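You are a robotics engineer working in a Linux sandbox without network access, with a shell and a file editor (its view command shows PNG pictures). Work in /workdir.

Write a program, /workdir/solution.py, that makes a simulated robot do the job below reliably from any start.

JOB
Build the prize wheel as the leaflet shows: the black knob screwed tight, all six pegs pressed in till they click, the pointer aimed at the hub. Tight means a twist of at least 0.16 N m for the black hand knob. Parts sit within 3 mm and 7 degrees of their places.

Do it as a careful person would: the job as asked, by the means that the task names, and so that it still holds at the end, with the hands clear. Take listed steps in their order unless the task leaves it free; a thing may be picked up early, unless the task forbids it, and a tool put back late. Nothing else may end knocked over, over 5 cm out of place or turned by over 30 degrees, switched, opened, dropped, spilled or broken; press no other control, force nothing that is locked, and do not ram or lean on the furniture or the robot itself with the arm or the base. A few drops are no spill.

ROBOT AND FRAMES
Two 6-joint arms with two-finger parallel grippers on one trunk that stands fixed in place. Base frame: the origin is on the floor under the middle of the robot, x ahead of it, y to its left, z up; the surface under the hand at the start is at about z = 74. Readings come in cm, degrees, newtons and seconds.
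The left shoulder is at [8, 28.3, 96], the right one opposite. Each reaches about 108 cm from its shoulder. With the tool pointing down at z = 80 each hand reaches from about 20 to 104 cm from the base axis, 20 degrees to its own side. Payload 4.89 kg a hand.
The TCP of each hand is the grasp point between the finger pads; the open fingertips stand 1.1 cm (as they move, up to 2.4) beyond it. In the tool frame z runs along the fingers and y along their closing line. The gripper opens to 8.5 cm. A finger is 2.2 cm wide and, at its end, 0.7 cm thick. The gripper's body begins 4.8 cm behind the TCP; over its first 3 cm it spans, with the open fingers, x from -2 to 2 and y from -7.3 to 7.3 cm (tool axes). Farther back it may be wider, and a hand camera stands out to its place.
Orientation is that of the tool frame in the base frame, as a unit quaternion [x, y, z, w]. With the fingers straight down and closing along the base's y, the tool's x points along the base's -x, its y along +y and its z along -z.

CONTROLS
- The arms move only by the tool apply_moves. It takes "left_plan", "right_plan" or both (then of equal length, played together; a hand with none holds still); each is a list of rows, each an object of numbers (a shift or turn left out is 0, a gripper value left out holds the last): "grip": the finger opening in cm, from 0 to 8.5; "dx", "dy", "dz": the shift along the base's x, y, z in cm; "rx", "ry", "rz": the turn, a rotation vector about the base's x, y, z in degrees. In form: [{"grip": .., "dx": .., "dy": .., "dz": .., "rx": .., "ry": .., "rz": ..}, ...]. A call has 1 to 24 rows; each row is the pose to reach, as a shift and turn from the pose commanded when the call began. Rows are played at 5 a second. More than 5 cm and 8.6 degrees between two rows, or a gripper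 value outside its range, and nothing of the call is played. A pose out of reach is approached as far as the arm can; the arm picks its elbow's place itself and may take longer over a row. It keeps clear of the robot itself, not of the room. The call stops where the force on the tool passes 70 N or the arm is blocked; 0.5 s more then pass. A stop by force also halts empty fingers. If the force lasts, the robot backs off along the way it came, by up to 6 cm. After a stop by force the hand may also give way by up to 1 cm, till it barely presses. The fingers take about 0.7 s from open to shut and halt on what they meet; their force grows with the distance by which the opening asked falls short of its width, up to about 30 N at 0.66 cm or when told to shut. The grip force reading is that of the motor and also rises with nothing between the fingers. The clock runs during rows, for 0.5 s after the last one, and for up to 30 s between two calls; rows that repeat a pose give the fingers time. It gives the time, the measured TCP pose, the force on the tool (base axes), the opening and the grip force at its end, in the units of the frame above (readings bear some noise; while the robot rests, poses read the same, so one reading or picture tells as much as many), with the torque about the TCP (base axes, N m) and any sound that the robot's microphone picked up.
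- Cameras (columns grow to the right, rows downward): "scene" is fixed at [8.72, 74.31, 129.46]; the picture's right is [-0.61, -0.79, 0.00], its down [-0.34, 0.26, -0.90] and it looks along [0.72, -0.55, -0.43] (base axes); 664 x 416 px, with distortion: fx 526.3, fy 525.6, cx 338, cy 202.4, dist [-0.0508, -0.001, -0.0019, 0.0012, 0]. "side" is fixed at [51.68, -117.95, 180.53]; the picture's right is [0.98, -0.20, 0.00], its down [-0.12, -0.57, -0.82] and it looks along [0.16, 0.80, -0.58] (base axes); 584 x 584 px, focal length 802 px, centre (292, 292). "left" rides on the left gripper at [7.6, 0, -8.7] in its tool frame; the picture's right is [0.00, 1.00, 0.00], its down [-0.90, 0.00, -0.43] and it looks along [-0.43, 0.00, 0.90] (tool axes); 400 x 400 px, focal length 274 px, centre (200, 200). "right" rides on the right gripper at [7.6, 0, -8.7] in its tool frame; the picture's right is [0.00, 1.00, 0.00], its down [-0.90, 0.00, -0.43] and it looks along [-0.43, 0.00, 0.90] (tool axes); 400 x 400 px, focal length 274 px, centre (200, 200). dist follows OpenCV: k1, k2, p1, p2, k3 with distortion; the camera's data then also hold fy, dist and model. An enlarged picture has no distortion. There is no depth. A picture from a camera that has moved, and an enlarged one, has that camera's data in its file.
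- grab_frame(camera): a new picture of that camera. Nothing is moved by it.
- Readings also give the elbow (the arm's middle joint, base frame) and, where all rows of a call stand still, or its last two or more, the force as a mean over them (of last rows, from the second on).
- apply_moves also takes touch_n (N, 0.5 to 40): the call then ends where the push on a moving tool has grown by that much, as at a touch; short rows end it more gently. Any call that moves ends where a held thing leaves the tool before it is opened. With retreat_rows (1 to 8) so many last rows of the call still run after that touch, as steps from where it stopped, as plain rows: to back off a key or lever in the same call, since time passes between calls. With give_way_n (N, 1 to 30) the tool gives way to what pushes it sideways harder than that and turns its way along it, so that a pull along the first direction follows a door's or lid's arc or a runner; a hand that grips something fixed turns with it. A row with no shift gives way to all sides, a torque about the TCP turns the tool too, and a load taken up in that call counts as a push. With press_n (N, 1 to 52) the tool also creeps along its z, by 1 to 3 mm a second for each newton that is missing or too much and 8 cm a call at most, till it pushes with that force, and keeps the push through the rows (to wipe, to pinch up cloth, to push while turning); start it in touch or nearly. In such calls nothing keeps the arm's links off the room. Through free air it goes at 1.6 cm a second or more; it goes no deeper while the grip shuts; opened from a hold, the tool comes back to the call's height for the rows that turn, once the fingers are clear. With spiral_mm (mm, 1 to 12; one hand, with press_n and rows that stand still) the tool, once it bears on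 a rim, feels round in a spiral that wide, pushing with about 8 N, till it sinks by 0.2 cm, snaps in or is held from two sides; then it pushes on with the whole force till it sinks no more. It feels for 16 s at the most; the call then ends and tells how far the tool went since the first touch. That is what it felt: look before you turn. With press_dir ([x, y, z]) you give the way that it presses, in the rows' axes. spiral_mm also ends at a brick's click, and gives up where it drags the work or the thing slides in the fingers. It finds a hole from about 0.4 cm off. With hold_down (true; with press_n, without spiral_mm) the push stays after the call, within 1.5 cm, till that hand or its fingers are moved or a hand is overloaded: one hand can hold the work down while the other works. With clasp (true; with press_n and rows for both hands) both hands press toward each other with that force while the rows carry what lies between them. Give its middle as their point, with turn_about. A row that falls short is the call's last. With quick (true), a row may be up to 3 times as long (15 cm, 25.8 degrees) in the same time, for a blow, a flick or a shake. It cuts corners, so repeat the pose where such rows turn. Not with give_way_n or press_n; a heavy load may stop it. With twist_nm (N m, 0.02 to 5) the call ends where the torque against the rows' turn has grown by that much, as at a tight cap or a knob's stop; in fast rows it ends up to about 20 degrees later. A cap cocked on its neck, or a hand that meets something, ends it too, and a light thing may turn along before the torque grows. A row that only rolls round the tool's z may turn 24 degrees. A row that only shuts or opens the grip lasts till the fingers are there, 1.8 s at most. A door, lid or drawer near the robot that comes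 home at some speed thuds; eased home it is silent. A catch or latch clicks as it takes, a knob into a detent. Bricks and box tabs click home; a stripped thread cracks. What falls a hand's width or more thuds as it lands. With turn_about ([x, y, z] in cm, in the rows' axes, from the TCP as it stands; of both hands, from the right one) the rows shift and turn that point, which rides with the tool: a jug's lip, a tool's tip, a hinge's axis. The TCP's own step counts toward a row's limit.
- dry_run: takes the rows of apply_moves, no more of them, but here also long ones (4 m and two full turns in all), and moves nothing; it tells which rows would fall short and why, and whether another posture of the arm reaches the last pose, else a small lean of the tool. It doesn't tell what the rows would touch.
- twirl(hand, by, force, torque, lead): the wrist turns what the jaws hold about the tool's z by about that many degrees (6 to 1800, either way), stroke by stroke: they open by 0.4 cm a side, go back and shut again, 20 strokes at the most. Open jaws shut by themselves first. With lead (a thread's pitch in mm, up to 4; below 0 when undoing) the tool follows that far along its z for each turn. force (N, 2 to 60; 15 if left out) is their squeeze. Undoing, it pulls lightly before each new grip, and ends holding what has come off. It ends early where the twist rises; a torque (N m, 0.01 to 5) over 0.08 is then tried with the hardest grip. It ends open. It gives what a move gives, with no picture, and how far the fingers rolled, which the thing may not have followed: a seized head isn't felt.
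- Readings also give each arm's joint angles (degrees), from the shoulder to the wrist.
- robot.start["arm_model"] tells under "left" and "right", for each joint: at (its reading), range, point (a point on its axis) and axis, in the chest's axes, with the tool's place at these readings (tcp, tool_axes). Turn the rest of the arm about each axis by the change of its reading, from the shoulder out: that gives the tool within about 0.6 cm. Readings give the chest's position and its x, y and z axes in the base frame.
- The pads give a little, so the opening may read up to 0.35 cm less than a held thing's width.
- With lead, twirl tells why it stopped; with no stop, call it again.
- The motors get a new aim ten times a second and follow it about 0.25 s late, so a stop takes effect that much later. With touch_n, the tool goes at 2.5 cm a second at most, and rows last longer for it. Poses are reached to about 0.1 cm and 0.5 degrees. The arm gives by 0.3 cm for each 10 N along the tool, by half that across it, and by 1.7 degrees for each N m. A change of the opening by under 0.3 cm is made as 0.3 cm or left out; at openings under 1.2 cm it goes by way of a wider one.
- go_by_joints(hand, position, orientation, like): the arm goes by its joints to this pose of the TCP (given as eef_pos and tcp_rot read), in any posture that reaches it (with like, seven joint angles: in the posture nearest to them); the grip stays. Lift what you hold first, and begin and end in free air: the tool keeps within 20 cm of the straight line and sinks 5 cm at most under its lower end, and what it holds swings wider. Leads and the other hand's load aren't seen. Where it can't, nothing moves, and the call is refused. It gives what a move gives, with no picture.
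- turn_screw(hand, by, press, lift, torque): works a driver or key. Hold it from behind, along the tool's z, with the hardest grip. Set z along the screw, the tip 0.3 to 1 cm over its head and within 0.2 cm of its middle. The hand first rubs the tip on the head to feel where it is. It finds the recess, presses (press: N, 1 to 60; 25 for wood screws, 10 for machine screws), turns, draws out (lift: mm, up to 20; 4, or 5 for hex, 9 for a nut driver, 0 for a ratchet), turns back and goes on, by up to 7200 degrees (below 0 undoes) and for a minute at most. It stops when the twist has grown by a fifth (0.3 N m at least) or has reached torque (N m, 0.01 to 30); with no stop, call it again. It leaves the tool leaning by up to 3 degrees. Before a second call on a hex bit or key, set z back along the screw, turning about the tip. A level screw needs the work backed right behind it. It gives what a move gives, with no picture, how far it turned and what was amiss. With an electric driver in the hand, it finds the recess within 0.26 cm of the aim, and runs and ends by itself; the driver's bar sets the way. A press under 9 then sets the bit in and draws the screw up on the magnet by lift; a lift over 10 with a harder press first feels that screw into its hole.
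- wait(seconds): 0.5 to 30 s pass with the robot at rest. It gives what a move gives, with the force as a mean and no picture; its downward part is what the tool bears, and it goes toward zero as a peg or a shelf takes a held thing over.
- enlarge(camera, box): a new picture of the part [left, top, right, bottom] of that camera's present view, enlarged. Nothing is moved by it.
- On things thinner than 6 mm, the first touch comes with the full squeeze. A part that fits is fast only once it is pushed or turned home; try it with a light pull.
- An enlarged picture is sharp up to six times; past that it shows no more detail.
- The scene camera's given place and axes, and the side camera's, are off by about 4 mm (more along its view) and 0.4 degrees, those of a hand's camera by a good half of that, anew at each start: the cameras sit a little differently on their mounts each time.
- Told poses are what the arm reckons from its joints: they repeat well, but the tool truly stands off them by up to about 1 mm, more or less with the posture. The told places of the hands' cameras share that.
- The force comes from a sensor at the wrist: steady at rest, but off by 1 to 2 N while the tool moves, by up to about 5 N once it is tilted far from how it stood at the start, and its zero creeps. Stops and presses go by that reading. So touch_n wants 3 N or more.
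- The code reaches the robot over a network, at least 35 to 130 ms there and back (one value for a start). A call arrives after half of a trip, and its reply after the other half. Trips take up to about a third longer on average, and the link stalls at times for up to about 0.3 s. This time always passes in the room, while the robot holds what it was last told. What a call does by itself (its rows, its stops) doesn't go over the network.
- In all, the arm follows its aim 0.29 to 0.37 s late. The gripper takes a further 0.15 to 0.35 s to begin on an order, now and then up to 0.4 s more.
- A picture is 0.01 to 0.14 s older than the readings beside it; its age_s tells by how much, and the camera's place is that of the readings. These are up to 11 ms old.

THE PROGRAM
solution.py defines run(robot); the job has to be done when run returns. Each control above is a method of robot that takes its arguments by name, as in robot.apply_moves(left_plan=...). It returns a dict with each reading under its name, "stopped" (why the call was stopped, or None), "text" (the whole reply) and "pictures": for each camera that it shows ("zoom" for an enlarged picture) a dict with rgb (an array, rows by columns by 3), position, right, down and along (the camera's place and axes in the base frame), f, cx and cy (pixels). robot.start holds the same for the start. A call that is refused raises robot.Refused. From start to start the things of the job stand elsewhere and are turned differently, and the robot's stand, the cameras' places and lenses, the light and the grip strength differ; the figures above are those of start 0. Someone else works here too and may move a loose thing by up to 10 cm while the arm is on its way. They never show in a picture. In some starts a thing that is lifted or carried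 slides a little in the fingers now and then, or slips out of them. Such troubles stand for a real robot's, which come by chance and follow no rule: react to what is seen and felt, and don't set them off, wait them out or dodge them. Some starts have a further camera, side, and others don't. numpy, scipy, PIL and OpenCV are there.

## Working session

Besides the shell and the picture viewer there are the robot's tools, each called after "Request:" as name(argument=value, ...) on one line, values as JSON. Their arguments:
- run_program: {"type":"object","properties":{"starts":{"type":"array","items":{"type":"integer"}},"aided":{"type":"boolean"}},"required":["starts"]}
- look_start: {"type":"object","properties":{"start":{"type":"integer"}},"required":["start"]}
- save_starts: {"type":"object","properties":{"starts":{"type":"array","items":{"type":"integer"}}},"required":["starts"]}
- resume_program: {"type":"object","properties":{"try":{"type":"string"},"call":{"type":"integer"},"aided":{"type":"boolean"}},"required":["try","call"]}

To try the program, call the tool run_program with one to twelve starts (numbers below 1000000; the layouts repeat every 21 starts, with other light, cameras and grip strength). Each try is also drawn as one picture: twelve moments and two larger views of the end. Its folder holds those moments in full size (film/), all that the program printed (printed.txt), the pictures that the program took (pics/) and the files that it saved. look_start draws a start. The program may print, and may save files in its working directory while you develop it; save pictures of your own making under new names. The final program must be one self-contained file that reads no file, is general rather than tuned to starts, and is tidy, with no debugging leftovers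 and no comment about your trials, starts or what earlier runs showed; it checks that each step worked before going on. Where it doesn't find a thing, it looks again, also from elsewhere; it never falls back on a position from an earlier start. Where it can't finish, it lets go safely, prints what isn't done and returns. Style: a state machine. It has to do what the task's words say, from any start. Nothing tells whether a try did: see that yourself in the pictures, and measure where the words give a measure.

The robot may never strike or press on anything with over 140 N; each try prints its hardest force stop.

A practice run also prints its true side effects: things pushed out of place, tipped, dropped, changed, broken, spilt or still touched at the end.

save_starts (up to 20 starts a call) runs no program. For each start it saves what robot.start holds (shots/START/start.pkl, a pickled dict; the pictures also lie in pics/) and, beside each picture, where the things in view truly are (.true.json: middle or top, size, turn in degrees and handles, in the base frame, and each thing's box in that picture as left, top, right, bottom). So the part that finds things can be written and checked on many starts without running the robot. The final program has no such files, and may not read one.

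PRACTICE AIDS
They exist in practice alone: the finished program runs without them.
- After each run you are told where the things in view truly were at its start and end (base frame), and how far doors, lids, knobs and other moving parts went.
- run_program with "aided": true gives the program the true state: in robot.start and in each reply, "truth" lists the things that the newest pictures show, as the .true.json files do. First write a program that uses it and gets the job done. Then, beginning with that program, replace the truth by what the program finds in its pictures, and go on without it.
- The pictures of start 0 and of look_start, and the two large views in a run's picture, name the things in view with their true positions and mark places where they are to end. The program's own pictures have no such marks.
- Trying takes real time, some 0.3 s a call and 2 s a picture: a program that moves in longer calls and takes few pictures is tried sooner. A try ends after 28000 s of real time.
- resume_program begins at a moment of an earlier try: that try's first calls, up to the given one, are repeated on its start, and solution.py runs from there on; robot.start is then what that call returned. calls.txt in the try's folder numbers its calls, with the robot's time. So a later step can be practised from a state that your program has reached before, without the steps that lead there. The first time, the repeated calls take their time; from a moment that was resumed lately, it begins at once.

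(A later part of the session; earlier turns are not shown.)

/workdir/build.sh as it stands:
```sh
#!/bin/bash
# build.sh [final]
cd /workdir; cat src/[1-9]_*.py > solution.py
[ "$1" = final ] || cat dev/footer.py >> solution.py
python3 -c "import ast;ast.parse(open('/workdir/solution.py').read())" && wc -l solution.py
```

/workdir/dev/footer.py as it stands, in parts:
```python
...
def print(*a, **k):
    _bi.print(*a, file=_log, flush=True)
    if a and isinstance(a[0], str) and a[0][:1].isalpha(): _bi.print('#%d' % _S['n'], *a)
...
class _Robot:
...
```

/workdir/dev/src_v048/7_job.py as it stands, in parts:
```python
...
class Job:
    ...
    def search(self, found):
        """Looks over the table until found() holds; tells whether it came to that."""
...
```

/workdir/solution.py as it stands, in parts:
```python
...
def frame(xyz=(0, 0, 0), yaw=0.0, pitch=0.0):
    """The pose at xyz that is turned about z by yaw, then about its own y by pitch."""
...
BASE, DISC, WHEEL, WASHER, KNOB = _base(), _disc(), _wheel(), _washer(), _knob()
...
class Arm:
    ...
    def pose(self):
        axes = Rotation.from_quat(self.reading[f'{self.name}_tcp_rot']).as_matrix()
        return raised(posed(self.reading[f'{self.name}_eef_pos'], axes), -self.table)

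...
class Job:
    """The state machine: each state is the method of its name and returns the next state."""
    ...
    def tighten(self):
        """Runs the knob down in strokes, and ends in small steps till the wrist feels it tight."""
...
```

```bash
cd /workdir; cat src/5_plan.py src/6_bench.py
```

```text
# ---------------------------------------------------------------------------- choosing a hand and a grasp

JAW_GAP = 1.2               # the jaws are this much wider than a part that they are about to take
LET_GO = 0.6                # and this much wider than one that they release
LEANS = (0, 3, -3, 6, -6, 10, -10, 15, -15, 20, -20, 25, -25, 30, -30)
RIGHTING_LEANS = (30, 55, 60, -30, -55, -60)    # against the axis of a lying part, so that it can be stood up
REGRASP = 10                # the cost of one more grasp on a part's way
DEAD_END = 40               # the cost of a resting place from which no grasp leads on
PAD = np.array([(x, 0, -z) for x in np.linspace(-1.1, 1.1, 45) for z in np.arange(0, 3.8, 0.05)
                if abs(x) < 0.86 + 0.625 * z])      # points of a finger pad, from its tip


@dataclass
class Grasp:
    cost: float
    arm: Arm
    tool: np.ndarray
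    width: float            # of the part, along the closing line
    snug: bool              # whether the part is held so that it can be fitted; if not, it can only be moved aside


def pillars(things):
    """Rows of (x, y, radius, top): upright cylinders round the pieces of (kind, pose) pairs."""
    rows = []
    for kind, pose in things:
        for piece in kind.solid:
            points = apply(pose, piece)
            middle = (points.min(axis=0) + points.max(axis=0))[:2] / 2
            rows.append((*middle, norm(points[:, :2] - middle, axis=1).max(), points[:, 2].max()))
    return np.reshape(rows, (-1, 4))


def pads_over(point, tips, yaw, lean, width):
    """The tool pose with the middle of the pads on a point and the fingertips at a height."""
    pad = apply(tool_at((0, 0, 0), yaw, lean), PAD + (0, 0, tip_length(width)))
    height = tips - pad[:, 2].min()
    off_level = np.abs(pad[:, 2] + height - point[2])
    level = pad[off_level < off_level.min() + 0.08]
    return tool_at((*(point[:2] - level[:, :2].mean(axis=0)), height), yaw, lean)


def snug_grasps(kind, pose):
    """(cost, tool pose, width) for the grasps that hold a part square to its axis, with a level closing line."""
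    leans = RIGHTING_LEANS if kind.lying(pose) else LEANS
    floor = kind.lowest(pose) + min(kind.tips, 0.1)
    headings = kind.grips or range(0, 360, 15)
    if upturned(pose):
        pose = pose @ frame(2 * np.array(kind.waist), pitch=180)
    if tilt_of(pose) > 1:
        uphill = heading(pose[2, :2])
        headings = [a for a in (uphill, uphill + 180) if min((abs(wrap(a - grip)) for grip in kind.grips), default=0) < 8]
    for yaw, lean in itertools.product(headings, leans):
        tool = pose @ pads_over(np.array(kind.waist), kind.tips, yaw, lean, kind.width)
        tool = raised(tool, max(floor - apply(tool, PAD + (0, 0, tip_length(kind.width)))[:, 2].min(), 0))
        yield 0.0 if leans is RIGHTING_LEANS else 0.4 * max(abs(lean) - kind.easy_lean, 0), tool, kind.width


def loose_grasps(kind, pose):
    """(cost, tool pose, width) for grasps from any side and off the middle, for a part that is hard to get at."""
    for turn in range(0, 360, 15):
        axes = frame(yaw=yaw_of(pose) + turn)
        points = apply(inv(axes) @ pose, kind.points)
        low, high = points.min(axis=0), points.max(axis=0)
        width = high[1] - low[1]
        for aside, lean in itertools.product((0, 0.4, -0.4, 0.8, -0.8), (0, 15, -15, 30)) if width < WIDE - JAW_GAP else ():
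            middle = (low + high) / 2 + (aside, 0, 0)
            tool = axes @ pads_over(middle, max(low[2] + 0.1, middle[2] - 0.8), 0, lean, width)
            yield 2 + 3 * abs(aside) + 3 * abs(math.sin(math.radians(2 * turn))) + width / 2, tool, width


def clearance(tool, opening, obstacles):
    """The least gap between the hand and the obstacles."""
    points = apply(tool, hand_points(round(opening, 1)))
    near = obstacles[obstacles[:, 3] > points[:, 2].min()]
    near = near[norm(near[:, :2] - tool[:2, 3], axis=1) < near[:, 2] + 17]
    points = points[points[:, 2] < near[:, 3].max(initial=0) + 1]
    aside = np.hypot(points[:, :1] - near[:, 0], points[:, 1:2] - near[:, 1]) - near[:, 2]
    return np.maximum(aside, points[:, 2:] - near[:, 3]).min(initial=9.0)


def strain(arm, tool, opening, rise, obstacles):
    """How awkward a pose is, with a straight way of rise above it; infinite if it can't be taken."""
    spare, roll, joint = arm.posture(raised(tool, rise))
    if spare < 0.6 or abs(roll) > 155 or abs(tool[2, 1]) > 0.15 or not -62 < lean_of(tool) < 37:
        return math.inf
    if joint[2] - rise < 10 or norm((joint - PARKING * (1, -arm.side, 1))[:2]) < 30:
        return math.inf
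    gap = clearance(tool, opening, obstacles)
    if gap < 0.15:
        return math.inf
    stretch = 0.4 * max(3 - spare, 0) + 3 * max(1.6 - spare, 0)
    return abs(lean_of(tool)) / 10 + (roll / 70) ** 2 + 3 * max(1 - gap, 0) + stretch


def find_grasps(arms, kind, pose, obstacles, snug=True):
    """The grasps that the arms can take, the easiest first."""
    grasps = [Grasp(cost + strain(arm, tool, width + JAW_GAP, kind.top, obstacles), arm, tool, width, snug)
              for cost, tool, width in (snug_grasps if snug else loose_grasps)(kind, pose) for arm in arms]
    return sorted((grasp for grasp in grasps if grasp.cost < math.inf), key=lambda grasp: grasp.cost)


def way_out(kind, pose, obstacles):
    """The level shift that takes a hemmed-in part into the most room."""
    points = apply(pose, kind.points)[:, None, :2]

    def room(shift):
        return (norm(points + shift[:2] - obstacles[:, :2], axis=2) - obstacles[:, 2]).min(initial=9.0)
    return 3 * max(map(direction, range(0, 360, 15)), key=lambda way: sum(room(way * k) for k in (1, 2, 3)))


def clear_of(point, obstacles):
    """The obstacles without those that stand on a point, as what a part is threaded on does."""
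    return obstacles[norm(obstacles[:, :2] - point[:2], axis=1) > 1.2]


def placing_strain(arm, kind, tool, width, goal, obstacles):
    """How awkward it is to set a part at a goal with the tool in a pose. The knob is screwed on from straight above."""
    if kind is KNOB and goal[2, 3] > HUB_TOP and tilt_of(tool) < 178:
        return math.inf
    return strain(arm, tool, width + LET_GO, kind.stroke + 1, clear_of(goal[:, 3], obstacles))


def placeable(arms, kind, seat, obstacles):
    """Whether any grasp at all can bring a part to a seat."""
    return any(placing_strain(arm, kind, tool, width, seat, obstacles) < math.inf
               for _, tool, width in snug_grasps(kind, seat) for arm in arms)


def best_turn(arm, kind, hold, width, goal, obstacles):
    """The cost of setting a held part at a goal, and the best of the turns that leave the part looking the same."""
    return min((placing_strain(arm, kind, goal @ frame(yaw=turn) @ inv(hold), width, goal, obstacles), turn)
               for turn in range(0, 360, kind.period or 15))


def easiest(grasps, kind, pose, goal, obstacles):
    """The cost of the easiest way to take a part to a goal in one grasp, and that grasp; None if there is none."""
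    best, placing = (math.inf, None), {}
    for grasp in grasps:
        if grasp.cost >= best[0]:
            break
        hold = inv(grasp.tool) @ pose
        alike = grasp.snug and not kind.period and tilt_of(goal) < 1
        key = (grasp.arm, round(hold[0, 2], 2)) if alike else id(grasp)
        if key not in placing:
            placing[key] = best_turn(grasp.arm, kind, hold, grasp.width, goal, obstacles)[0]
        if grasp.cost + placing[key] < best[0]:
            best = grasp.cost + placing[key], grasp
    return best


def onward_cost(arms, kind, pose, seat, obstacles):
    """The cost of the next move from a pose: to the seat, or for a lying part, to stand it up where it is."""
    grasps = find_grasps(arms, kind, pose, obstacles)
    cost = easiest(grasps, kind, pose, seat, obstacles)[0]
    if cost == math.inf and kind.stands and kind.lying(pose):
        cost = easiest(grasps, kind, pose, kind.resting(frame(pose[:3, 3]), 0), obstacles)[0] + REGRASP
    return cost


def plan_rest(grasps, kind, pose, spots, seat, obstacles, arms):
    """The cost, grasp and resting pose of the best way to one of some free spots, with the next move in mind."""
    laid = frame(pitch=90) if upturned(pose) else pose
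    laid = kind.resting(frame(-apply(laid, kind.waist)) @ laid, 0)
    ways = [(grasps, frame(yaw=yaw) @ laid) for yaw in range(0, 360 if tilt_of(pose) > 1 else kind.period or 1, 30)]
    if kind.stands and kind.lying(pose):
        ways.insert(0, ([grasp for grasp in grasps if grasp.snug], kind.resting(frame(), 0)))
    best = math.inf, None, None
    for spot, (options, attitude) in itertools.product(spots, ways):
        rest = frame((*spot, 0)) @ attitude
        cost, grasp = easiest(options, kind, pose, rest, obstacles)
        if cost < best[0]:
            cost += min(onward_cost(arms, kind, rest, seat, obstacles), DEAD_END) + REGRASP * kind.lying(rest)
            best = min(best, (cost, grasp, rest), key=lambda way: way[0])
    return best


# ---------------------------------------------------------------------------- what stands where

FAR_EDGE = 104.0            # no hand reaches beyond this
SHARP = 20.0                # pixels for each cm; with fewer, a peg can't be told from the wheel's lettering
NO_OBSTACLES = np.zeros((0, 4))


@dataclass(eq=False)
class Step:
    kind: Kind
    offset: np.ndarray      # the seat, from the wheel for a peg and from the base otherwise
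    hover: float            # from this high over the seat the camera sees past the part
    marks: list = None      # outlines at the seat, in its frame


@dataclass(eq=False)
class Sighting:
    kind: Kind
    pose: np.ndarray
    score: float

    @property
    def middle(self):
        return apply(self.pose, self.kind.waist)

    @property
    def sure(self):
        return self.score > 0.72 or self.kind is WHEEL

    def near(self, other, distance):
        return norm((self.middle - other.middle)[:2]) < distance

    def same(self, other):
        """Whether two sightings can only be of one part; the kit has several of none but the pegs."""
        return self.kind is other.kind and (self.kind is not PEG or self.near(other, 1.2))


def leaflet():
    """The steps in their order."""
    def under(kind, depth):
        return [([piece - (0, 0, depth) for piece in pieces], colour) for pieces, colour in kind.marks]
    holes = [frame(HOLE_RING * direction(a) + (0, 0, WHEEL_FACE - WHEEL_SEAT)) for a in range(0, 360, 60)]
    return [Step(DISC, frame((0, 0, BASE_TOP)), 7.0),
            Step(WHEEL, frame((0, 0, WHEEL_SEAT)), 7.0),
            Step(WASHER, frame((0, 0, HUB_TOP)), 4.0),
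            Step(KNOB, frame((0, 0, KNOB_SEAT)), 4.5, under(WASHER, KNOB_SEAT - HUB_TOP)),
            *(Step(PEG, hole, 4.0, PEG_HOLE) for hole in holes),
            Step(POST, frame((SOCKET, 0, BASE_TOP)), 6.2, POST_HOLE),
            Step(POINTER, frame((SOCKET, 0, POST_SHOULDER)), 6.0, under(POST, POST_SHOULDER - BASE_TOP))]


class Bench:
    """The base with what is built on it, and the loose parts as they were last seen."""

    def __init__(self):
        self.base, self.wheel = None, None
        self.todo, self.built, self.loose = leaflet(), [], []
        self.mistaken = []                  # sightings that did not stand a closer look
        self.trays = NO_OBSTACLES           # the edges of trays round the chosen part, if it lies on the table

    def seat(self, step):
        return (self.wheel if step.kind is PEG else self.base) @ step.offset

    @property
    def drift(self):
        """How far the wheel has turned from where the leaflet shows it."""
        return wrap(yaw_of(self.wheel) - yaw_of(self.base))

    def fixtures(self):
        return pillars([(BASE, self.base)] + [(step.kind, self.seat(step)) for step in self.built])

    def obstacles(self, but=None):
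        loose = pillars((part.kind, part.pose) for part in self.loose if part is not but and part.sure)
        return np.vstack([self.fixtures(), loose, self.trays])

    def around(self, part):
        """The obstacles round a loose part; what it rests on is none."""
        obstacles = self.obstacles(but=part)
        return obstacles[obstacles[:, 3] > part.kind.lowest(part.pose) + 0.2]

    def workable(self, arms, shift):
        """Whether the hands could do all steps that are left if the base were shifted."""
        things = [(BASE, frame(shift) @ self.base)]
        for step in self.built + self.todo:
            seat = frame(shift) @ self.seat(step)
            if step in self.todo and not placeable(arms, step.kind, seat, pillars(things)):
                return False
            things.append((step.kind, seat))
        return True

    def way_into_reach(self, arms):
        """The shortest clear shift of the base that brings it well into reach; None if there is none."""
        base = pillars([(BASE, self.base)])
        others = np.vstack([pillars((part.kind, part.pose) for part in self.loose if part.sure), self.trays])
        others = others[(norm(others[:, None, :2] - base[:, :2], axis=2) > base[:, 2]).all(axis=1)]

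        def cost(shift):
            room = norm(others[:, None, :2] - base[:, :2] - shift[:2], axis=2) - others[:, 2:3] - base[:, 2]
            return norm(shift) + 10 * max(0.5 - room.min(initial=1.0), 0)
        for shift in sorted((length * direction(a) for length in range(3, 14) for a in range(90, 271, 15)), key=cost):
            if self.workable(arms, shift) and self.workable(arms, shift * (1 - 2 / norm(shift))):
                return shift
        return None

    def sightings(self, kind):
        return [part for part in self.loose if part.kind is kind]

    def complete(self):
        """Whether the base and a part for each step have been seen well."""
        return self.base is not None and all(any(part.sure for part in self.sightings(step.kind)) for step in self.todo)

    def rounds(self):
        """The loose parts that look the same from all sides."""
        return [part for part in self.loose if not part.kind.period and not part.kind.lying(part.pose)]

    def yardstick(self, arm):
        """The round part that is best for calibrating an arm's camera: sure, within easy reach and large."""
        def rank(part):
            return not part.sure, max(norm(part.middle - arm.shoulder), 78) - 20 * part.score - part.kind.radius
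        return min(self.rounds(), key=rank)

    def forget(self, part):
        self.loose = [old for old in self.loose if old is not part]

    def note(self, part):
        """Enters a sure sighting in place of the others of that part."""
        self.loose = [old for old in self.loose if not old.same(part)] + [part]

    def enter(self, step, done):
        """Counts a step as done, or as still to do."""
        if step.kind is WHEEL:
            self.wheel = self.seat(step)
        if done:
            self.built.append(self.todo.pop(self.todo.index(step)))
        else:
            self.todo.insert(0, self.built.pop())

    def hide(self, view, *kinds):
        """Marks in a view where the fitted parts of some kinds stand."""
        for step in self.built:
            if step.kind in kinds:
                view.hide(step.kind.solid, self.seat(step))

    def attitudes(self, kind, view, mask):
        """The ways in which a part can rest on what a patch lies on: the table, the wheel, the base or its tray."""
        carriers = [top for carrier, pose, top in ((WHEEL, self.wheel, WHEEL_FACE), (BASE, self.base, BASE_TOP))
                    if pose is not None and sample(view.cover(carrier.solid, pose), centroid(mask)) > 0.5]
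        on_table = share_round(view, mask, cloth) > 0.5 and WHEEL_FACE not in carriers
        level = 0.0 if on_table else carriers[0] if carriers else kind.tray
        upright = frame((0, 0, level)) if level == kind.tray > 0 else kind.resting(frame(), level)
        return [upright] + [kind.resting(frame(pitch=tilt), level) for tilt, _ in kind.fallen]

    def can_be(self, part, view):
        """Whether a sighting is within reach and is not a fitted part, a known mistake, a wheel's hub or its lettering."""
        others = [Sighting(step.kind, self.seat(step), 1.0) for step in self.built] + self.mistaken
        wheels = [wheel.pose for wheel in self.sightings(WHEEL)] + [self.wheel] * (self.wheel is not None)
        from_hub = min((norm((part.middle - wheel[:3, 3])[:2]) for wheel in wheels), default=math.inf)
        hub = part.kind in (PEG, POST) and from_hub < 2.5
        lettering = part.kind is PEG and from_hub < 7 and view.scale(part.middle) < SHARP
        known = any(other.kind is part.kind and other.near(part, 1.2) for other in others)
        return part.middle[0] < FAR_EDGE and not (hub or lettering or known)

    def spot(self, kind, view):
        """The loose parts of a kind that a view may show, the likeliest first; a patch can give several."""
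        self.hide(view, kind)
        if kind is WHEEL:
            found = spot_wheel(view, 0.0)
        else:
            guesses = [(mask, pose) for mask in blobs(view, kind.blob) for pose in self.attitudes(kind, view, mask)]
            found = [match for match in (match_patch(kind, view, *guess) for guess in guesses) if match[1] > 0.55]
        parts = [Sighting(kind, pose, score - 0.08 * kind.lying(pose)) for pose, score in found]
        return sorted((part for part in parts if self.can_be(part, view)), key=lambda part: -part.score)

    def scan(self, view):
        """Notes the loose parts in a view, and forgets those that are no longer there."""
        if self.base is None:
            self.spot_base(view)
        for kind in dict.fromkeys(step.kind for step in self.todo):
            for old in self.sightings(kind):
                if view.shows(apply(old.pose, kind.points)).all() and filled(kind, view, old.pose) < 0.1:
                    self.forget(old)
            found = self.spot(kind, view)
            for new in found:
                rivals = [old for old in self.sightings(kind) if old.near(new, kind.radius + 0.8)]
                if not any(old.score >= new.score and (old in found or old.near(new, 1.5)) for old in rivals):
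                    self.loose = [old for old in self.loose if old not in rivals] + [new]

    def spot_base(self, view):
        """Finds the base anew in a view; tells whether it is there."""
        found = spot_axle(view) if self.wheel is None else spot_wheel(view, WHEEL_SEAT)
        for pose, _ in found:
            if self.wheel is not None:
                self.wheel = pose
            self.base = turn_to_nose(view, pose)
        return bool(found)

    def track(self, views, whole):
        """Corrects the poses of wheel and base, and the base's turn if the views show the whole; tells whether they fit."""
        wheel = self.wheel
        if wheel is not None:
            wheel, quality = refine(WHEEL.marks[:1], views, wheel, 0.8, turn=0)
            if quality < 0.5:
                return False
            wheel = turn_to_sectors(views[0], wheel)
            for view, step in itertools.product(views, self.built):
                view.hide(step.kind.solid, wheel if step.kind is WHEEL else self.seat(step))
        guesses = [self.base, turn_to_nose(views[0], self.base)] if whole else [self.base]
        base, quality = best_fit(refine(BASE.marks, views, guess, 0.8, turn=30 * whole) for guess in guesses)
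        if quality > 0.6:
            self.base, self.wheel = base, wheel
        return quality > 0.6
```

```bash
cd /workdir; cat dev/footer.py; ls runs/049_start132; grep -n "" runs/049_start132/log.txt | sed -n 1,5p; grep -n -i "click\|wring" runs/049_start133/log.txt | head
```

```text
# ======================= development logging =======================
import time as _time, traceback as _tb, pickle as _pk, sys as _sys
np.set_printoptions(precision=2, suppress=True, linewidth=220)
_S = {'n': 0, 'truth': {}, 'pic': 0}
import builtins as _bi
_log = open('log.txt', 'w')
def print(*a, **k):
    _bi.print(*a, file=_log, flush=True)
    if a and isinstance(a[0], str) and a[0][:1].isalpha(): _bi.print('#%d' % _S['n'], *a)
def _p(pose): return '[%.2f %.2f %.2f y%.1f t%.1f]' % (*pose[:3, 3], yaw_of(pose), tilt_of(pose))
def _t(pose): return '[%.2f %.2f %.2f y%.1f l%.1f]' % (*pose[:3, 3], yaw_of(pose), lean_of(pose))
_call = Arm.call
def call(self, control, **a):
    try: return _call(self, control, **a)
    finally: _logcall(self, a)
def _logcall(self, a):
    _S['n'] += 1; R = self.reading; r = R['stopped']
    extra = [l for l in R['text'].split('\n') if l.strip() and not l.startswith(('left_', 'right_', 'chest', 'time_s', 'left joints', 'right joints', 'stopped in', 'truth'))]
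    o = {k: v for k, v in a.items() if not k.endswith('_plan') and k != 'press_dir'}
    print('   #%d t%.0f %s %s %s F%s T%s o%.2f %s %s' % (_S['n'], R['time_s'], self.name[0], o or '', _t(self.pose), self.force, R[self.name + '_torque'], self.opening, ('STOP ' + r[:330].replace('the force on the tool changed by as much as was asked; the commanded pose now lies on the row\'s line, as far along as the tool got', 'touch')) if r else '', extra or ''))
Arm.call = call
_View = View.__init__
def vinit(self, picture, *a):
    _View(self, picture, *a); self.rgb = picture['rgb']; _S['n'] += 1; self.n = _S['n']
    self.raw = ({k: picture[k] for k in ('rgb', 'f', 'cx', 'cy')}, *a)
View.__init__ = vinit
_look = Arm.look
def look(self, *a):
    v = _look(self, *a)
    _pk.dump((v.raw, self.opening, self.load and self.load.name, self.hold), open('v%04d.pkl' % v.n, 'wb'))
    return v
Arm.look = look
_fit = fit
def fit(marks, views, place, spread, reach=12, values=None):
    v, q = _fit(marks, views, place, spread, reach, values)
    if _S.get('quiet'): return v, q
    for view in views:
        im = cv2.resize(np.uint8(255 * (view.rgb / 255.) ** .75), None, fx=1.5, fy=1.5, interpolation=cv2.INTER_CUBIC)
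        for pieces, colour in marks:
            t = trace(view, pieces, None, place(v, view), 3); px = view.pixels(apply(place(v, view), t.points)); g = t.gaps(place(v, view))
            for p, w, gg in zip(px, t.weights, g): cv2.circle(im, tuple(np.int32(p * 1.5)), 1, (0, 255, 0) if w > .5 and abs(gg) < 2 else (255, 0, 0), -1)
        _S['pic'] += 1; cv2.imwrite('f%04d_%03d_%s_%02d.jpg' % (view.n, _S['pic'], marks[0][1].__name__, q * 99), im[..., ::-1])
    print('      fit v%d %s q%.2f' % (views[0].n, marks[0][1].__name__, q), v)
    return v, q
_refine = refine
def refine(*a, **k):
    p, q = _refine(*a, **k); _S.get('quiet') or print('        ->', _p(p)); return p, q
def _wrap(name):
    f = getattr(Job, name)
    def g(self):
        print('== %s %s  cpu %.0f' % (name, self.step.kind.name if self.step else '', _time.process_time()))
        r = f(self)
        if name == 'survey': print('   base', _p(self.bench.base)); [print('   ', s.kind.name, _p(s.pose), '%.2f' % s.score) for s in self.bench.loose]
        if name == 'find': print('   chose', _p(self.part.pose), '%.2f' % self.part.score, 'of', ['%.0f,%.0f,%.1f:%.2f' % (*s.pose[:3, 3], s.score) for s in self.bench.sightings(self.step.kind)])
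        if name == 'plan' and self.grasp: print('   grasp', self.grasp.arm.name, _t(self.grasp.tool), '%.1f' % self.grasp.cost, self.grasp.snug, self.rest is not None and _p(self.rest))
        if name == 'calibrate': print('   tables', [a.table for a in self.arms])
        return r
    setattr(Job, name, g)
for _s in State:
    if hasattr(Job, _s.name.lower()): _wrap(_s.name.lower())
_gap = Job.gap
def gap(self):
    g = _gap(self)
    if _S.get('gap') != _S['n']: print('      gap %.2f' % g)
    _S['gap'] = _S['n']; return g
Job.gap = gap
_aim = Job.aim
def aim(self):
    arm = self.arm; kind = arm.load
    try:
        return _aim(self)
    finally:
        tr = arm.robot.last.get('truth')
        if tr and arm.load:
            tr = tr['things'] if isinstance(tr, dict) else tr
            mid = apply(arm.pose @ arm.hold, (-.36 if kind is POINTER else 0, 0, (kind.top + kind.bottom) / 2)) + (0, 0, 74)
            t = min((t for t in tr if 'centre' in t), key=lambda t: norm(np.array(t['centre']) - mid) + 50 * (kind.name not in t['name']))
            d = arm.pose[:3, :3].T @ (np.array(t['centre']) - mid)
            print('      HOLD v%d %s true offset' % (_S['n'], kind.name), d, 'yaw', t.get('yaw'), 'tilt', t.get('tilt'), 'SLID' if norm(d) > .2 else '')
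Job.aim = aim
_measure = measure
def measure(kind, views, guesses):
    _S['quiet'] = True
    p, q = _measure(kind, views, guesses); _S['quiet'] = False
    print('      measure v%d %s %d guesses -> %s q%.2f' % (views[0].n, kind.name, len(guesses), _p(p), q)); return p, q
class _Robot:
    def __init__(self, robot): self.r, self.start, self.Refused, self.last = robot, robot.start, robot.Refused, robot.start
    def __getattr__(self, name):
        def f(**k):
            self.last = getattr(self.r, name)(**k); return self.last
        return f
def run(robot):
    robot = _Robot(robot)
    try:
        Job(robot).run()
    except Exception:
        print(' ' + _tb.format_exc()); print('CRASH', _tb.format_exc().strip().split('\n')[-1])
calls.txt
film
film.png
pics
printed.txt
solution.pygrep: runs/049_start132/log.txt: No such file or directory
grep: runs/049_start133/log.txt: No such file or directory
```

```bash
cd /workdir; ls runs/*/log.txt | wc -l; ls runs/*/log.txt | tail -70 | tr '\n' ' '; sed -n 1,40p runs/049_start132/calls.txt
```

```text
132
runs/033_start36/log.txt runs/033_start39/log.txt runs/033_start40/log.txt runs/034_start42/log.txt runs/034_start43/log.txt runs/034_start44/log.txt runs/034_start45/log.txt runs/034_start46/log.txt runs/034_start47/log.txt runs/034_start48/log.txt runs/034_start49/log.txt runs/034_start50/log.txt runs/034_start51/log.txt runs/034_start52/log.txt runs/034_start53/log.txt runs/035_start54/log.txt runs/035_start55/log.txt runs/035_start56/log.txt runs/035_start57/log.txt runs/035_start58/log.txt runs/035_start59/log.txt runs/036_start60/log.txt runs/036_start61/log.txt runs/036_start63/log.txt runs/036_start64/log.txt runs/036_start65/log.txt runs/036_start66/log.txt runs/036_start67/log.txt runs/036_start68/log.txt runs/037_start60/log.txt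 runs/037_start69/log.txt runs/037_start70/log.txt runs/037_start71/log.txt runs/037_start72/log.txt runs/037_start73/log.txt runs/037_start74/log.txt runs/037_start75/log.txt runs/038_start76/log.txt runs/038_start77/log.txt runs/038_start78/log.txt runs/038_start79/log.txt runs/038_start80/log.txt runs/038_start81/log.txt runs/038_start82/log.txt runs/038_start84/log.txt runs/038_start85/log.txt runs/038_start86/log.txt runs/038_start87/log.txt runs/038_start88/log.txt runs/039_start89/log.txt runs/039_start90/log.txt runs/039_start91/log.txt runs/039_start92/log.txt runs/039_start93/log.txt runs/039_start94/log.txt runs/039_start95/log.txt runs/039_start96/log.txt runs/040_start89/log.txt runs/040_start91/log.txt runs/040_start92/log.txt runs/040_start94/log.txt runs/040_start95/log.txt runs/042_start101/log.txt runs/042_start107/log.txt runs/042_start108/log.txt runs/042_start20/log.txt runs/042_start97/log.txt runs/042_start98/log.txt runs/057_start132/log.txt runs/057_start140/log.txt 1 3.0 s apply_moves
2 5.9 s apply_moves
3 6.0 s grab_frame
4 6.1 s grab_frame
5 9.9 s apply_moves
6 14.1 s apply_moves
7 14.1 s grab_frame
8 14.2 s grab_frame
9 19.9 s apply_moves
10 24.7 s apply_moves
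11 24.8 s grab_frame
12 29.1 s apply_moves
13 29.1 s grab_frame
14 33.2 s apply_moves
15 33.3 s grab_frame
16 39.5 s apply_moves
17 44.2 s apply_moves
18 44.3 s grab_frame
19 47.6 s apply_moves
20 47.7 s grab_frame
21 50.3 s apply_moves
22 50.3 s enlarge
23 51.6 s apply_moves
24 51.6 s enlarge
25 55.0 s apply_moves
26 55.1 s enlarge
27 58.1 s apply_moves
28 58.2 s enlarge
29 62.0 s apply_moves
30 62.0 s enlarge
31 64.4 s apply_moves
32 64.5 s enlarge
33 67.7 s apply_moves
34 67.8 s enlarge
35 72.3 s apply_moves
36 76.9 s apply_moves
37 77.0 s enlarge
38 78.2 s apply_moves
39 78.3 s enlarge
40 81.7 s apply_moves
```

```bash
cd /workdir; cat > /tmp/pg.py <<'E'
import re,glob,collections
rows=[]
for f in sorted(glob.glob('runs/*/log.txt')):
    n=int(f.split('/')[1][:3])
    if n<30: continue
    s=open(f).read()
    for m in re.finditer(r'== insert peg.*?(?=\n== (?:check|recover|press|leave))',s,re.S):
        b=m.group(0)
        seq=[]
        for l in b.split('\n'):
            if l.startswith('=='): seq.append(l.split()[1])
            g=re.search(r'gap (-?[\d.]+)',l)
            if g: seq.append(g.group(1))
            p=re.search(r"'press_n': (\d+)",l)
            if p: seq.append('P'+p.group(1)+('s' if 'spiral' in l else '')+('!' if 'snap' in l else ''))
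        rows.append((f.split('/')[1],seq))
print(len(rows))
c=collections.Counter(tuple(x for x in s if x[0] in 'P') for _,s in rows)
for k,v in c.most_common(): print(v,k)
print()
for r,s in rows:
    k=tuple(x for x in s if x[0]=='P')
    if k not in (('P12!',),('P12!','P12')): print(r,' '.join(s))
E
python3 /tmp/pg.py | cut -c1-200 | head -190
```

```text
385
312 ('P12!',)
14 ('P7',)
13 ('P12', 'P17!')
12 ('P12!', 'P12')
11 ('P6', 'P10s', 'P12!')
7 ('P6', 'P12!')
5 ('P12', 'P15!')
2 ('P6', 'P10s', 'P7')
2 ('P6', 'P12', 'P15', 'P20', 'P27')
1 ('P6', 'P7')
1 ('P6', 'P10s', 'P12', 'P17!')
1 ('P6', 'P12', 'P17!')
1 ('P6', 'P10s', 'P12', 'P17', 'P22', 'P27')
1 ()
1 ('P6', 'P12', 'P15', 'P20', 'P27!')
1 ('P12', 'P15', 'P20', 'P27')

030_start24 insert 0.49 P7
030_start24 insert 0.46 P7
030_start24 insert 0.44 P7
030_start24 insert 0.44 P7
030_start24 insert 0.44 P7
030_start24 insert 0.46 P7
030_start24 insert 0.55 P7
030_start27 insert 0.49 P7
030_start27 insert 0.45 P7
030_start27 insert 0.51 P7
030_start27 insert 0.44 P7
030_start27 insert 0.48 P7
030_start27 insert 0.51 P7
030_start27 insert 0.54 P7
030_start27 insert 0.91 P6 0.89 P10s -0.02 P7
030_start27 insert 0.61 P6 0.61 P10s 0.07 P7
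030_start27 insert 0.69 P6 0.47 P7
032_start28 insert 0.47 click P12 0.17 P17!
032_start28 insert 0.71 P6 0.68 P10s 0.23 click P12 0.14 P17!
032_start28 insert 0.54 click P12 0.17 P17!
032_start28 insert 0.47 click P12 0.17 P17!
032_start28 insert 0.39 click P12 0.13 P17!
032_start30 insert 0.47 click P12 0.15 P17!
032_start30 insert 0.48 click P12 0.13 P17!
032_start30 insert 0.49 click P12 0.19 P17!
032_start30 insert 0.46 click P12 0.12 P17!
032_start30 insert 0.51 click P12 0.18 P17!
032_start31 insert 0.61 P6 0.57 click P12 0.30 P17!
032_start31 insert 0.52 click P12 0.13 P17!
032_start31 insert 0.35 click P12 0.03 P17!
032_start31 insert 0.44 click P12 0.17 P17!
032_start31 insert 0.79 P6 0.77 P10s 0.49 click P12 0.49 P17 0.46 P22 0.18 P27
032_start31 insert 0.49 click P12 0.23 P17!
034_start42 insert 0.73 P6 0.69 P10s 0.22 click P12!
035_start54 insert 0.60 P6 0.44 click P12!
035_start55 insert
036_start60 insert 0.71 P6 0.67 P10s 0.13 click P12!
036_start61 insert 0.46 click P12 -0.08 P15!
036_start65 insert 0.32 click P12 0.27 P15!
036_start65 insert 0.64 P6 0.56 click P12 0.36 P15 0.29 P20 -0.08 P27!
036_start66 insert 0.71 P6 0.69 P10s 0.18 click P12!
036_start68 insert 0.61 P6 0.60 click P12 0.56 P15 0.50 P20 0.07 P27
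037_start70 insert 0.58 click P12 0.19 P15!
037_start72 insert 0.62 P6 0.59 click P12 0.57 P15 0.55 P20 0.21 P27
037_start72 insert 0.69 P6 0.67 P10s 0.19 click P12!
037_start74 insert 0.52 click P12 0.25 P15!
038_start76 insert 0.71 P6 0.66 P10s 0.18 click P12!
038_start79 insert 0.64 P6 0.55 click P12!
038_start81 insert 0.73 P6 0.43 click P12!
038_start86 insert 0.80 P6 0.46 click P12!
038_start87 insert 0.79 P6 0.77 P10s 0.27 click P12!
038_start87 insert 0.68 P6 0.35 click P12!
038_start88 insert 0.67 P6 0.57 click P12!
038_start88 insert 0.70 P6 0.66 P10s 0.19 click P12!
039_start90 insert 0.51 click P12 0.17 P15 0.08 P20 -0.18 P27
039_start92 insert 0.70 P6 0.68 P10s 0.17 click P12!
039_start96 insert 0.70 P6 0.67 P10s 0.21 click P12!
039_start96 insert 0.52 click P12 0.18 P15!
039_start96 insert 0.87 P6 0.83 P10s 0.06 click P12!
042_start101 insert 0.64 P6 0.37 click P12!
042_start97 insert 0.70 P6 0.67 P10s 0.16 click P12!
```

```bash
cd /workdir; for r in 058 059 060 061 062 063 064; do echo "== $r"; head -c 700 runs/${r}_start132/printed.txt; echo; wc -l runs/${r}_start132/calls.txt; tail -12 runs/${r}_start132/solution.py | head -20; done 2>&1 | cut -c1-220 | head -150
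```

```text
== 058
{'stopped': None, 'left_torque': [0.33, -0.01, 0.02], 'left_wrist_force': [0.1, -0.9, 1.2], 'left_joint angles': [14.5, 52.4, 0.0, 58.7, 110.8, 90.5, 15.7], 'left_opening': 3.53}

216 runs/058_start132/calls.txt
def run(robot):
    r = robot.start
    print({k: r[k] for k in ('stopped', 'left_torque', 'left_wrist_force', 'left_joint angles', 'left_opening')})
    robot.grab_frame(camera='scene')
== 059
{'stopped': None, 'left_torque': [0.14, -0.31, 0.08], 'left_wrist_force': [-3.0, -0.1, 2.6], 'left_joint angles': [14.4, 52.0, 0.0, 59.6, 111.8, 90.3, -54.3], 'left_opening': 3.53}

217 runs/059_start132/calls.txt
def run(robot):
    r = robot.start
    print({k: r[k] for k in ('stopped', 'left_torque', 'left_wrist_force', 'left_joint angles', 'left_opening')})
    robot.grab_frame(camera='scene')
== 060
{'stopped': 'stopped in row 4 (left hand): the torque grew by the amount asked; the commanded pose is now the measured one', 'left_torque': [0.11, -0.18, -0.11], 'left_wrist_force': [-1.3, 0.8, 1.6], 'left_joint angles':

218 runs/060_start132/calls.txt
def run(robot):
    r = robot.start
    print({k: r[k] for k in ('stopped', 'left_torque', 'left_wrist_force', 'left_joint angles', 'left_opening')})
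    robot.grab_frame(camera='scene')
== 061
{'stopped': None, 'left_torque': [0.0, -0.03, 0.0], 'left_wrist_force': [-0.1, 0.0, 1.1], 'left_joint angles': [14.4, 52.4, 0.0, 58.7, 110.6, 90.0, -73.6], 'left_opening': 4.16}

223 runs/061_start132/calls.txt
def run(robot):
    r = robot.start
    print({k: r[k] for k in ('stopped', 'left_torque', 'left_wrist_force', 'left_joint angles', 'left_opening')})
    robot.grab_frame(camera='scene')
== 062
{'stopped': None, 'left_eef_pos': [80.23, 9.18, 84.17], 'left_torque': [0.16, 0.12, 0.01], 'left_wrist_force': [0.3, -0.3, 1.1], 'left_joint angles': [14.4, 51.7, 0.0, 59.1, 110.9, 90.1, -144.9], 'left_opening': 3.53}

156 runs/062_start132/calls.txt
def run(robot):
    r = robot.start
    print({k: r[k] for k in ('stopped', 'left_eef_pos', 'left_torque', 'left_wrist_force', 'left_joint angles', 'left_opening')})
    robot.grab_frame(camera='scene')
== 063
{'stopped': None, 'left_eef_pos': [80.21, 9.13, 84.02], 'left_torque': [0.21, 0.13, 0.02], 'left_wrist_force': [3.4, -2.6, 3.9], 'left_joint angles': [14.5, 51.8, 0.0, 59.3, 111.3, 90.3, -145.0], 'left_opening': 3.53}

174 runs/063_start132/calls.txt
def run(robot):
    r = robot.start
    print({k: r[k] for k in ('stopped', 'left_eef_pos', 'left_torque', 'left_wrist_force', 'left_joint angles', 'left_opening')})
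    robot.grab_frame(camera='scene')
== 064
{'stopped': None, 'left_eef_pos': [80.21, 9.15, 83.86], 'left_torque': [0.17, 0.16, 0.03], 'left_wrist_force': [2.9, -4.1, 3.8], 'left_joint angles': [14.4, 52.0, 0.0, 59.1, 111.1, 90.1, -145.2], 'left_opening': 3.53}

192 runs/064_start132/calls.txt
def run(robot):
    r = robot.start
    print({k: r[k] for k in ('stopped', 'left_eef_pos', 'left_torque', 'left_wrist_force', 'left_joint angles', 'left_opening')})
    robot.grab_frame(camera='scene')
```

```bash
cd /workdir; grep -l "== pull" runs/*/log.txt; grep -h "^pull" runs/*/printed.txt | sort | uniq -c; awk 'NR>=120 && NR<=215' runs/049_start132/calls.txt | tr '\n' ';'
```

```text
runs/025_start29/log.txt
runs/025_start32/log.txt
runs/025_start33/log.txt
runs/025_start37/log.txt
runs/032_start31/log.txt
      1 pull t175 [80.7, 0.94, 84.18] yaw -156.0 F [2.5, 0.0, -2.4] T [0.04, -0.01, 0.03] o 3.51 j -136.3 []
120 218.0 s apply_moves;121 218.1 s enlarge;122 220.7 s grab_frame;123 223.9 s apply_moves;124 224.0 s enlarge;125 227.4 s apply_moves;126 229.4 s apply_moves;127 229.5 s grab_frame;128 232.3 s apply_moves;129 232.4 s grab_frame;130 235.7 s apply_moves;131 235.8 s enlarge;132 235.9 s enlarge;133 236.0 s enlarge;134 236.1 s enlarge;135 245.1 s apply_moves;136 245.2 s enlarge;137 246.6 s apply_moves;138 246.6 s enlarge;139 248.8 s grab_frame;140 252.3 s apply_moves;141 252.4 s enlarge;142 253.8 s apply_moves;143 255.8 s apply_moves;144 257.9 s apply_moves;145 259.2 s apply_moves;146 263.2 s apply_moves;147 263.3 s enlarge;148 264.9 s apply_moves;149 267.3 s apply_moves;150 269.1 s apply_moves;151 274.2 s apply_moves;152 276.4 s apply_moves;153 277.4 s apply_moves;154 278.8 s apply_moves;155 279.8 s apply_moves;156 281.3 s apply_moves;157 286.1 s apply_moves;158 290.9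 s apply_moves;159 293.3 s apply_moves;160 298.9 s apply_moves;161 303.7 s apply_moves;162 308.4 s apply_moves;163 315.2 s apply_moves;164 317.6 s apply_moves;165 319.4 s apply_moves;166 324.1 s apply_moves;167 328.9 s apply_moves;168 331.0 s apply_moves;169 338.9 s apply_moves;170 344.1 s apply_moves;171 348.9 s apply_moves;172 353.7 s apply_moves;173 356.0 s apply_moves;174 358.3 s apply_moves;175 363.1 s apply_moves;176 367.8 s apply_moves;177 369.4 s apply_moves;178 374.2 s apply_moves;179 379.0 s apply_moves;180 383.7 s apply_moves;181 388.5 s apply_moves;182 390.9 s apply_moves;183 392.6 s apply_moves;184 397.4 s apply_moves;185 402.2 s apply_moves;186 404.4 s apply_moves;187 411.2 s apply_moves;188 416.0 s apply_moves;189 420.7 s apply_moves;190 425.5 s apply_moves;191 427.9 s apply_moves;192 430.5 s apply_moves;193 435.3 s apply_moves;194 440.1 s apply_moves;195 442.3 s apply_moves;196 447.1 s apply_moves;197 452.2 s apply_moves;198 456.9 s apply_moves;199 461.8 s apply_moves;200 464.2 s apply_moves;201 466.4 s apply_moves;202 471.2 s apply_moves;203 476.0 s apply_moves;204 478.2 s apply_moves;205 485.0 s apply_moves;206 489.8 s apply_moves;207 494.5 s apply_moves;208 499.3 s apply_moves;209 501.7 s apply_moves;210 503.9 s apply_moves;211 508.7 s apply_moves;212 513.4 s apply_moves;213 515.0 s apply_moves;214 523.0 s apply_moves;215 527.8 s apply_moves;
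```

```bash
cd /workdir; cat > dev/knobtest.py <<'E'

def run(robot):
    robot = _Robot(robot)
    job = Job(robot); arm = job.arm = job.arms[HAND]
    job.goal = frame(arm.pose[:3, 3] - (0, 0, 3)); arm.load, arm.width, arm.hold = KNOB, arm.opening, inv(arm.pose) @ job.goal
    try: job.tighten()
    except Exception: print('CRASH', _tb.format_exc())
    print('twist', job.twist)
E
./build.sh; (echo "HAND = 0"; cat dev/knobtest.py) >> solution.py
```

```text
1973 solution.py
```

Request:
resume_program(try="049_start132", call=155)

```text
start 132: the program ran to its end; ended at 527 s after 65 calls; force stops 0; side effects: none; picture: runs/065_start132/film.png
truly, at the start (base frame, cm): walnut wheel base middle [80.9, 7.5, 77.6], turned -70.0 degrees; white bearing disc middle [63.1, 7.8, 74.4], turned -5.0 degrees; rainbow wheel middle [75.9, 35.2, 75.4], turned -99.0 degrees; thick brass washer middle [83.7, -26.6, 76.3], turned 88.0 degrees; square pointer post middle [83.5, -16.3, 77.3], turned -90.0 degrees; red pointer middle [83.1, -21.5, 76.6], turned 0.0 degrees; white wheel peg middle [66.2, -18.4, 76.2], turned -90.0 degrees; white wheel peg middle [70.8, -18.4, 76.2], turned -90.0 degrees; white wheel peg middle [66.2, -23.0, 76.2], turned -90.0 degrees; white wheel peg middle [70.8, -23.0, 76.2], turned -90.0 degrees; white wheel peg middle [66.2, -27.6, 76.2], turned -90.0 degrees; white wheel peg middle [70.8, -27.6, 76.2], turned -90.0 degrees; black hand knob middle [64.6, -11.5, 75.3], turned 131.0 degrees
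truly, at the end (base frame, cm): walnut wheel base middle [80.9, 7.4, 77.6], turned -70.0 degrees; rainbow wheel middle [80.3, 9.2, 78.2], turned -70.0 degrees; thick brass washer middle [80.2, 9.2, 79.8], turned -177.0 degrees; square pointer post middle [83.5, -16.3, 77.3], turned -90.0 degrees; red pointer middle [83.1, -21.5, 76.6], turned 0.0 degrees; white wheel peg middle [66.2, -18.4, 76.2], turned -90.0 degrees; white wheel peg middle [70.8, -18.4, 76.2], turned -90.0 degrees; white wheel peg middle [66.2, -23.0, 76.2], turned -90.0 degrees; white wheel peg middle [70.8, -23.0, 76.2], turned -90.0 degrees; white wheel peg middle [66.2, -27.6, 76.2], turned -90.0 degrees; white wheel peg middle [70.8, -27.6, 76.2], turned -90.0 degrees; black hand knob middle [80.2, 9.2, 81.5], turned 121.0 degrees; leaflet middle [111.2, 8.0, 87.3], turned -87.0 degrees
#65 twist 0.25
```

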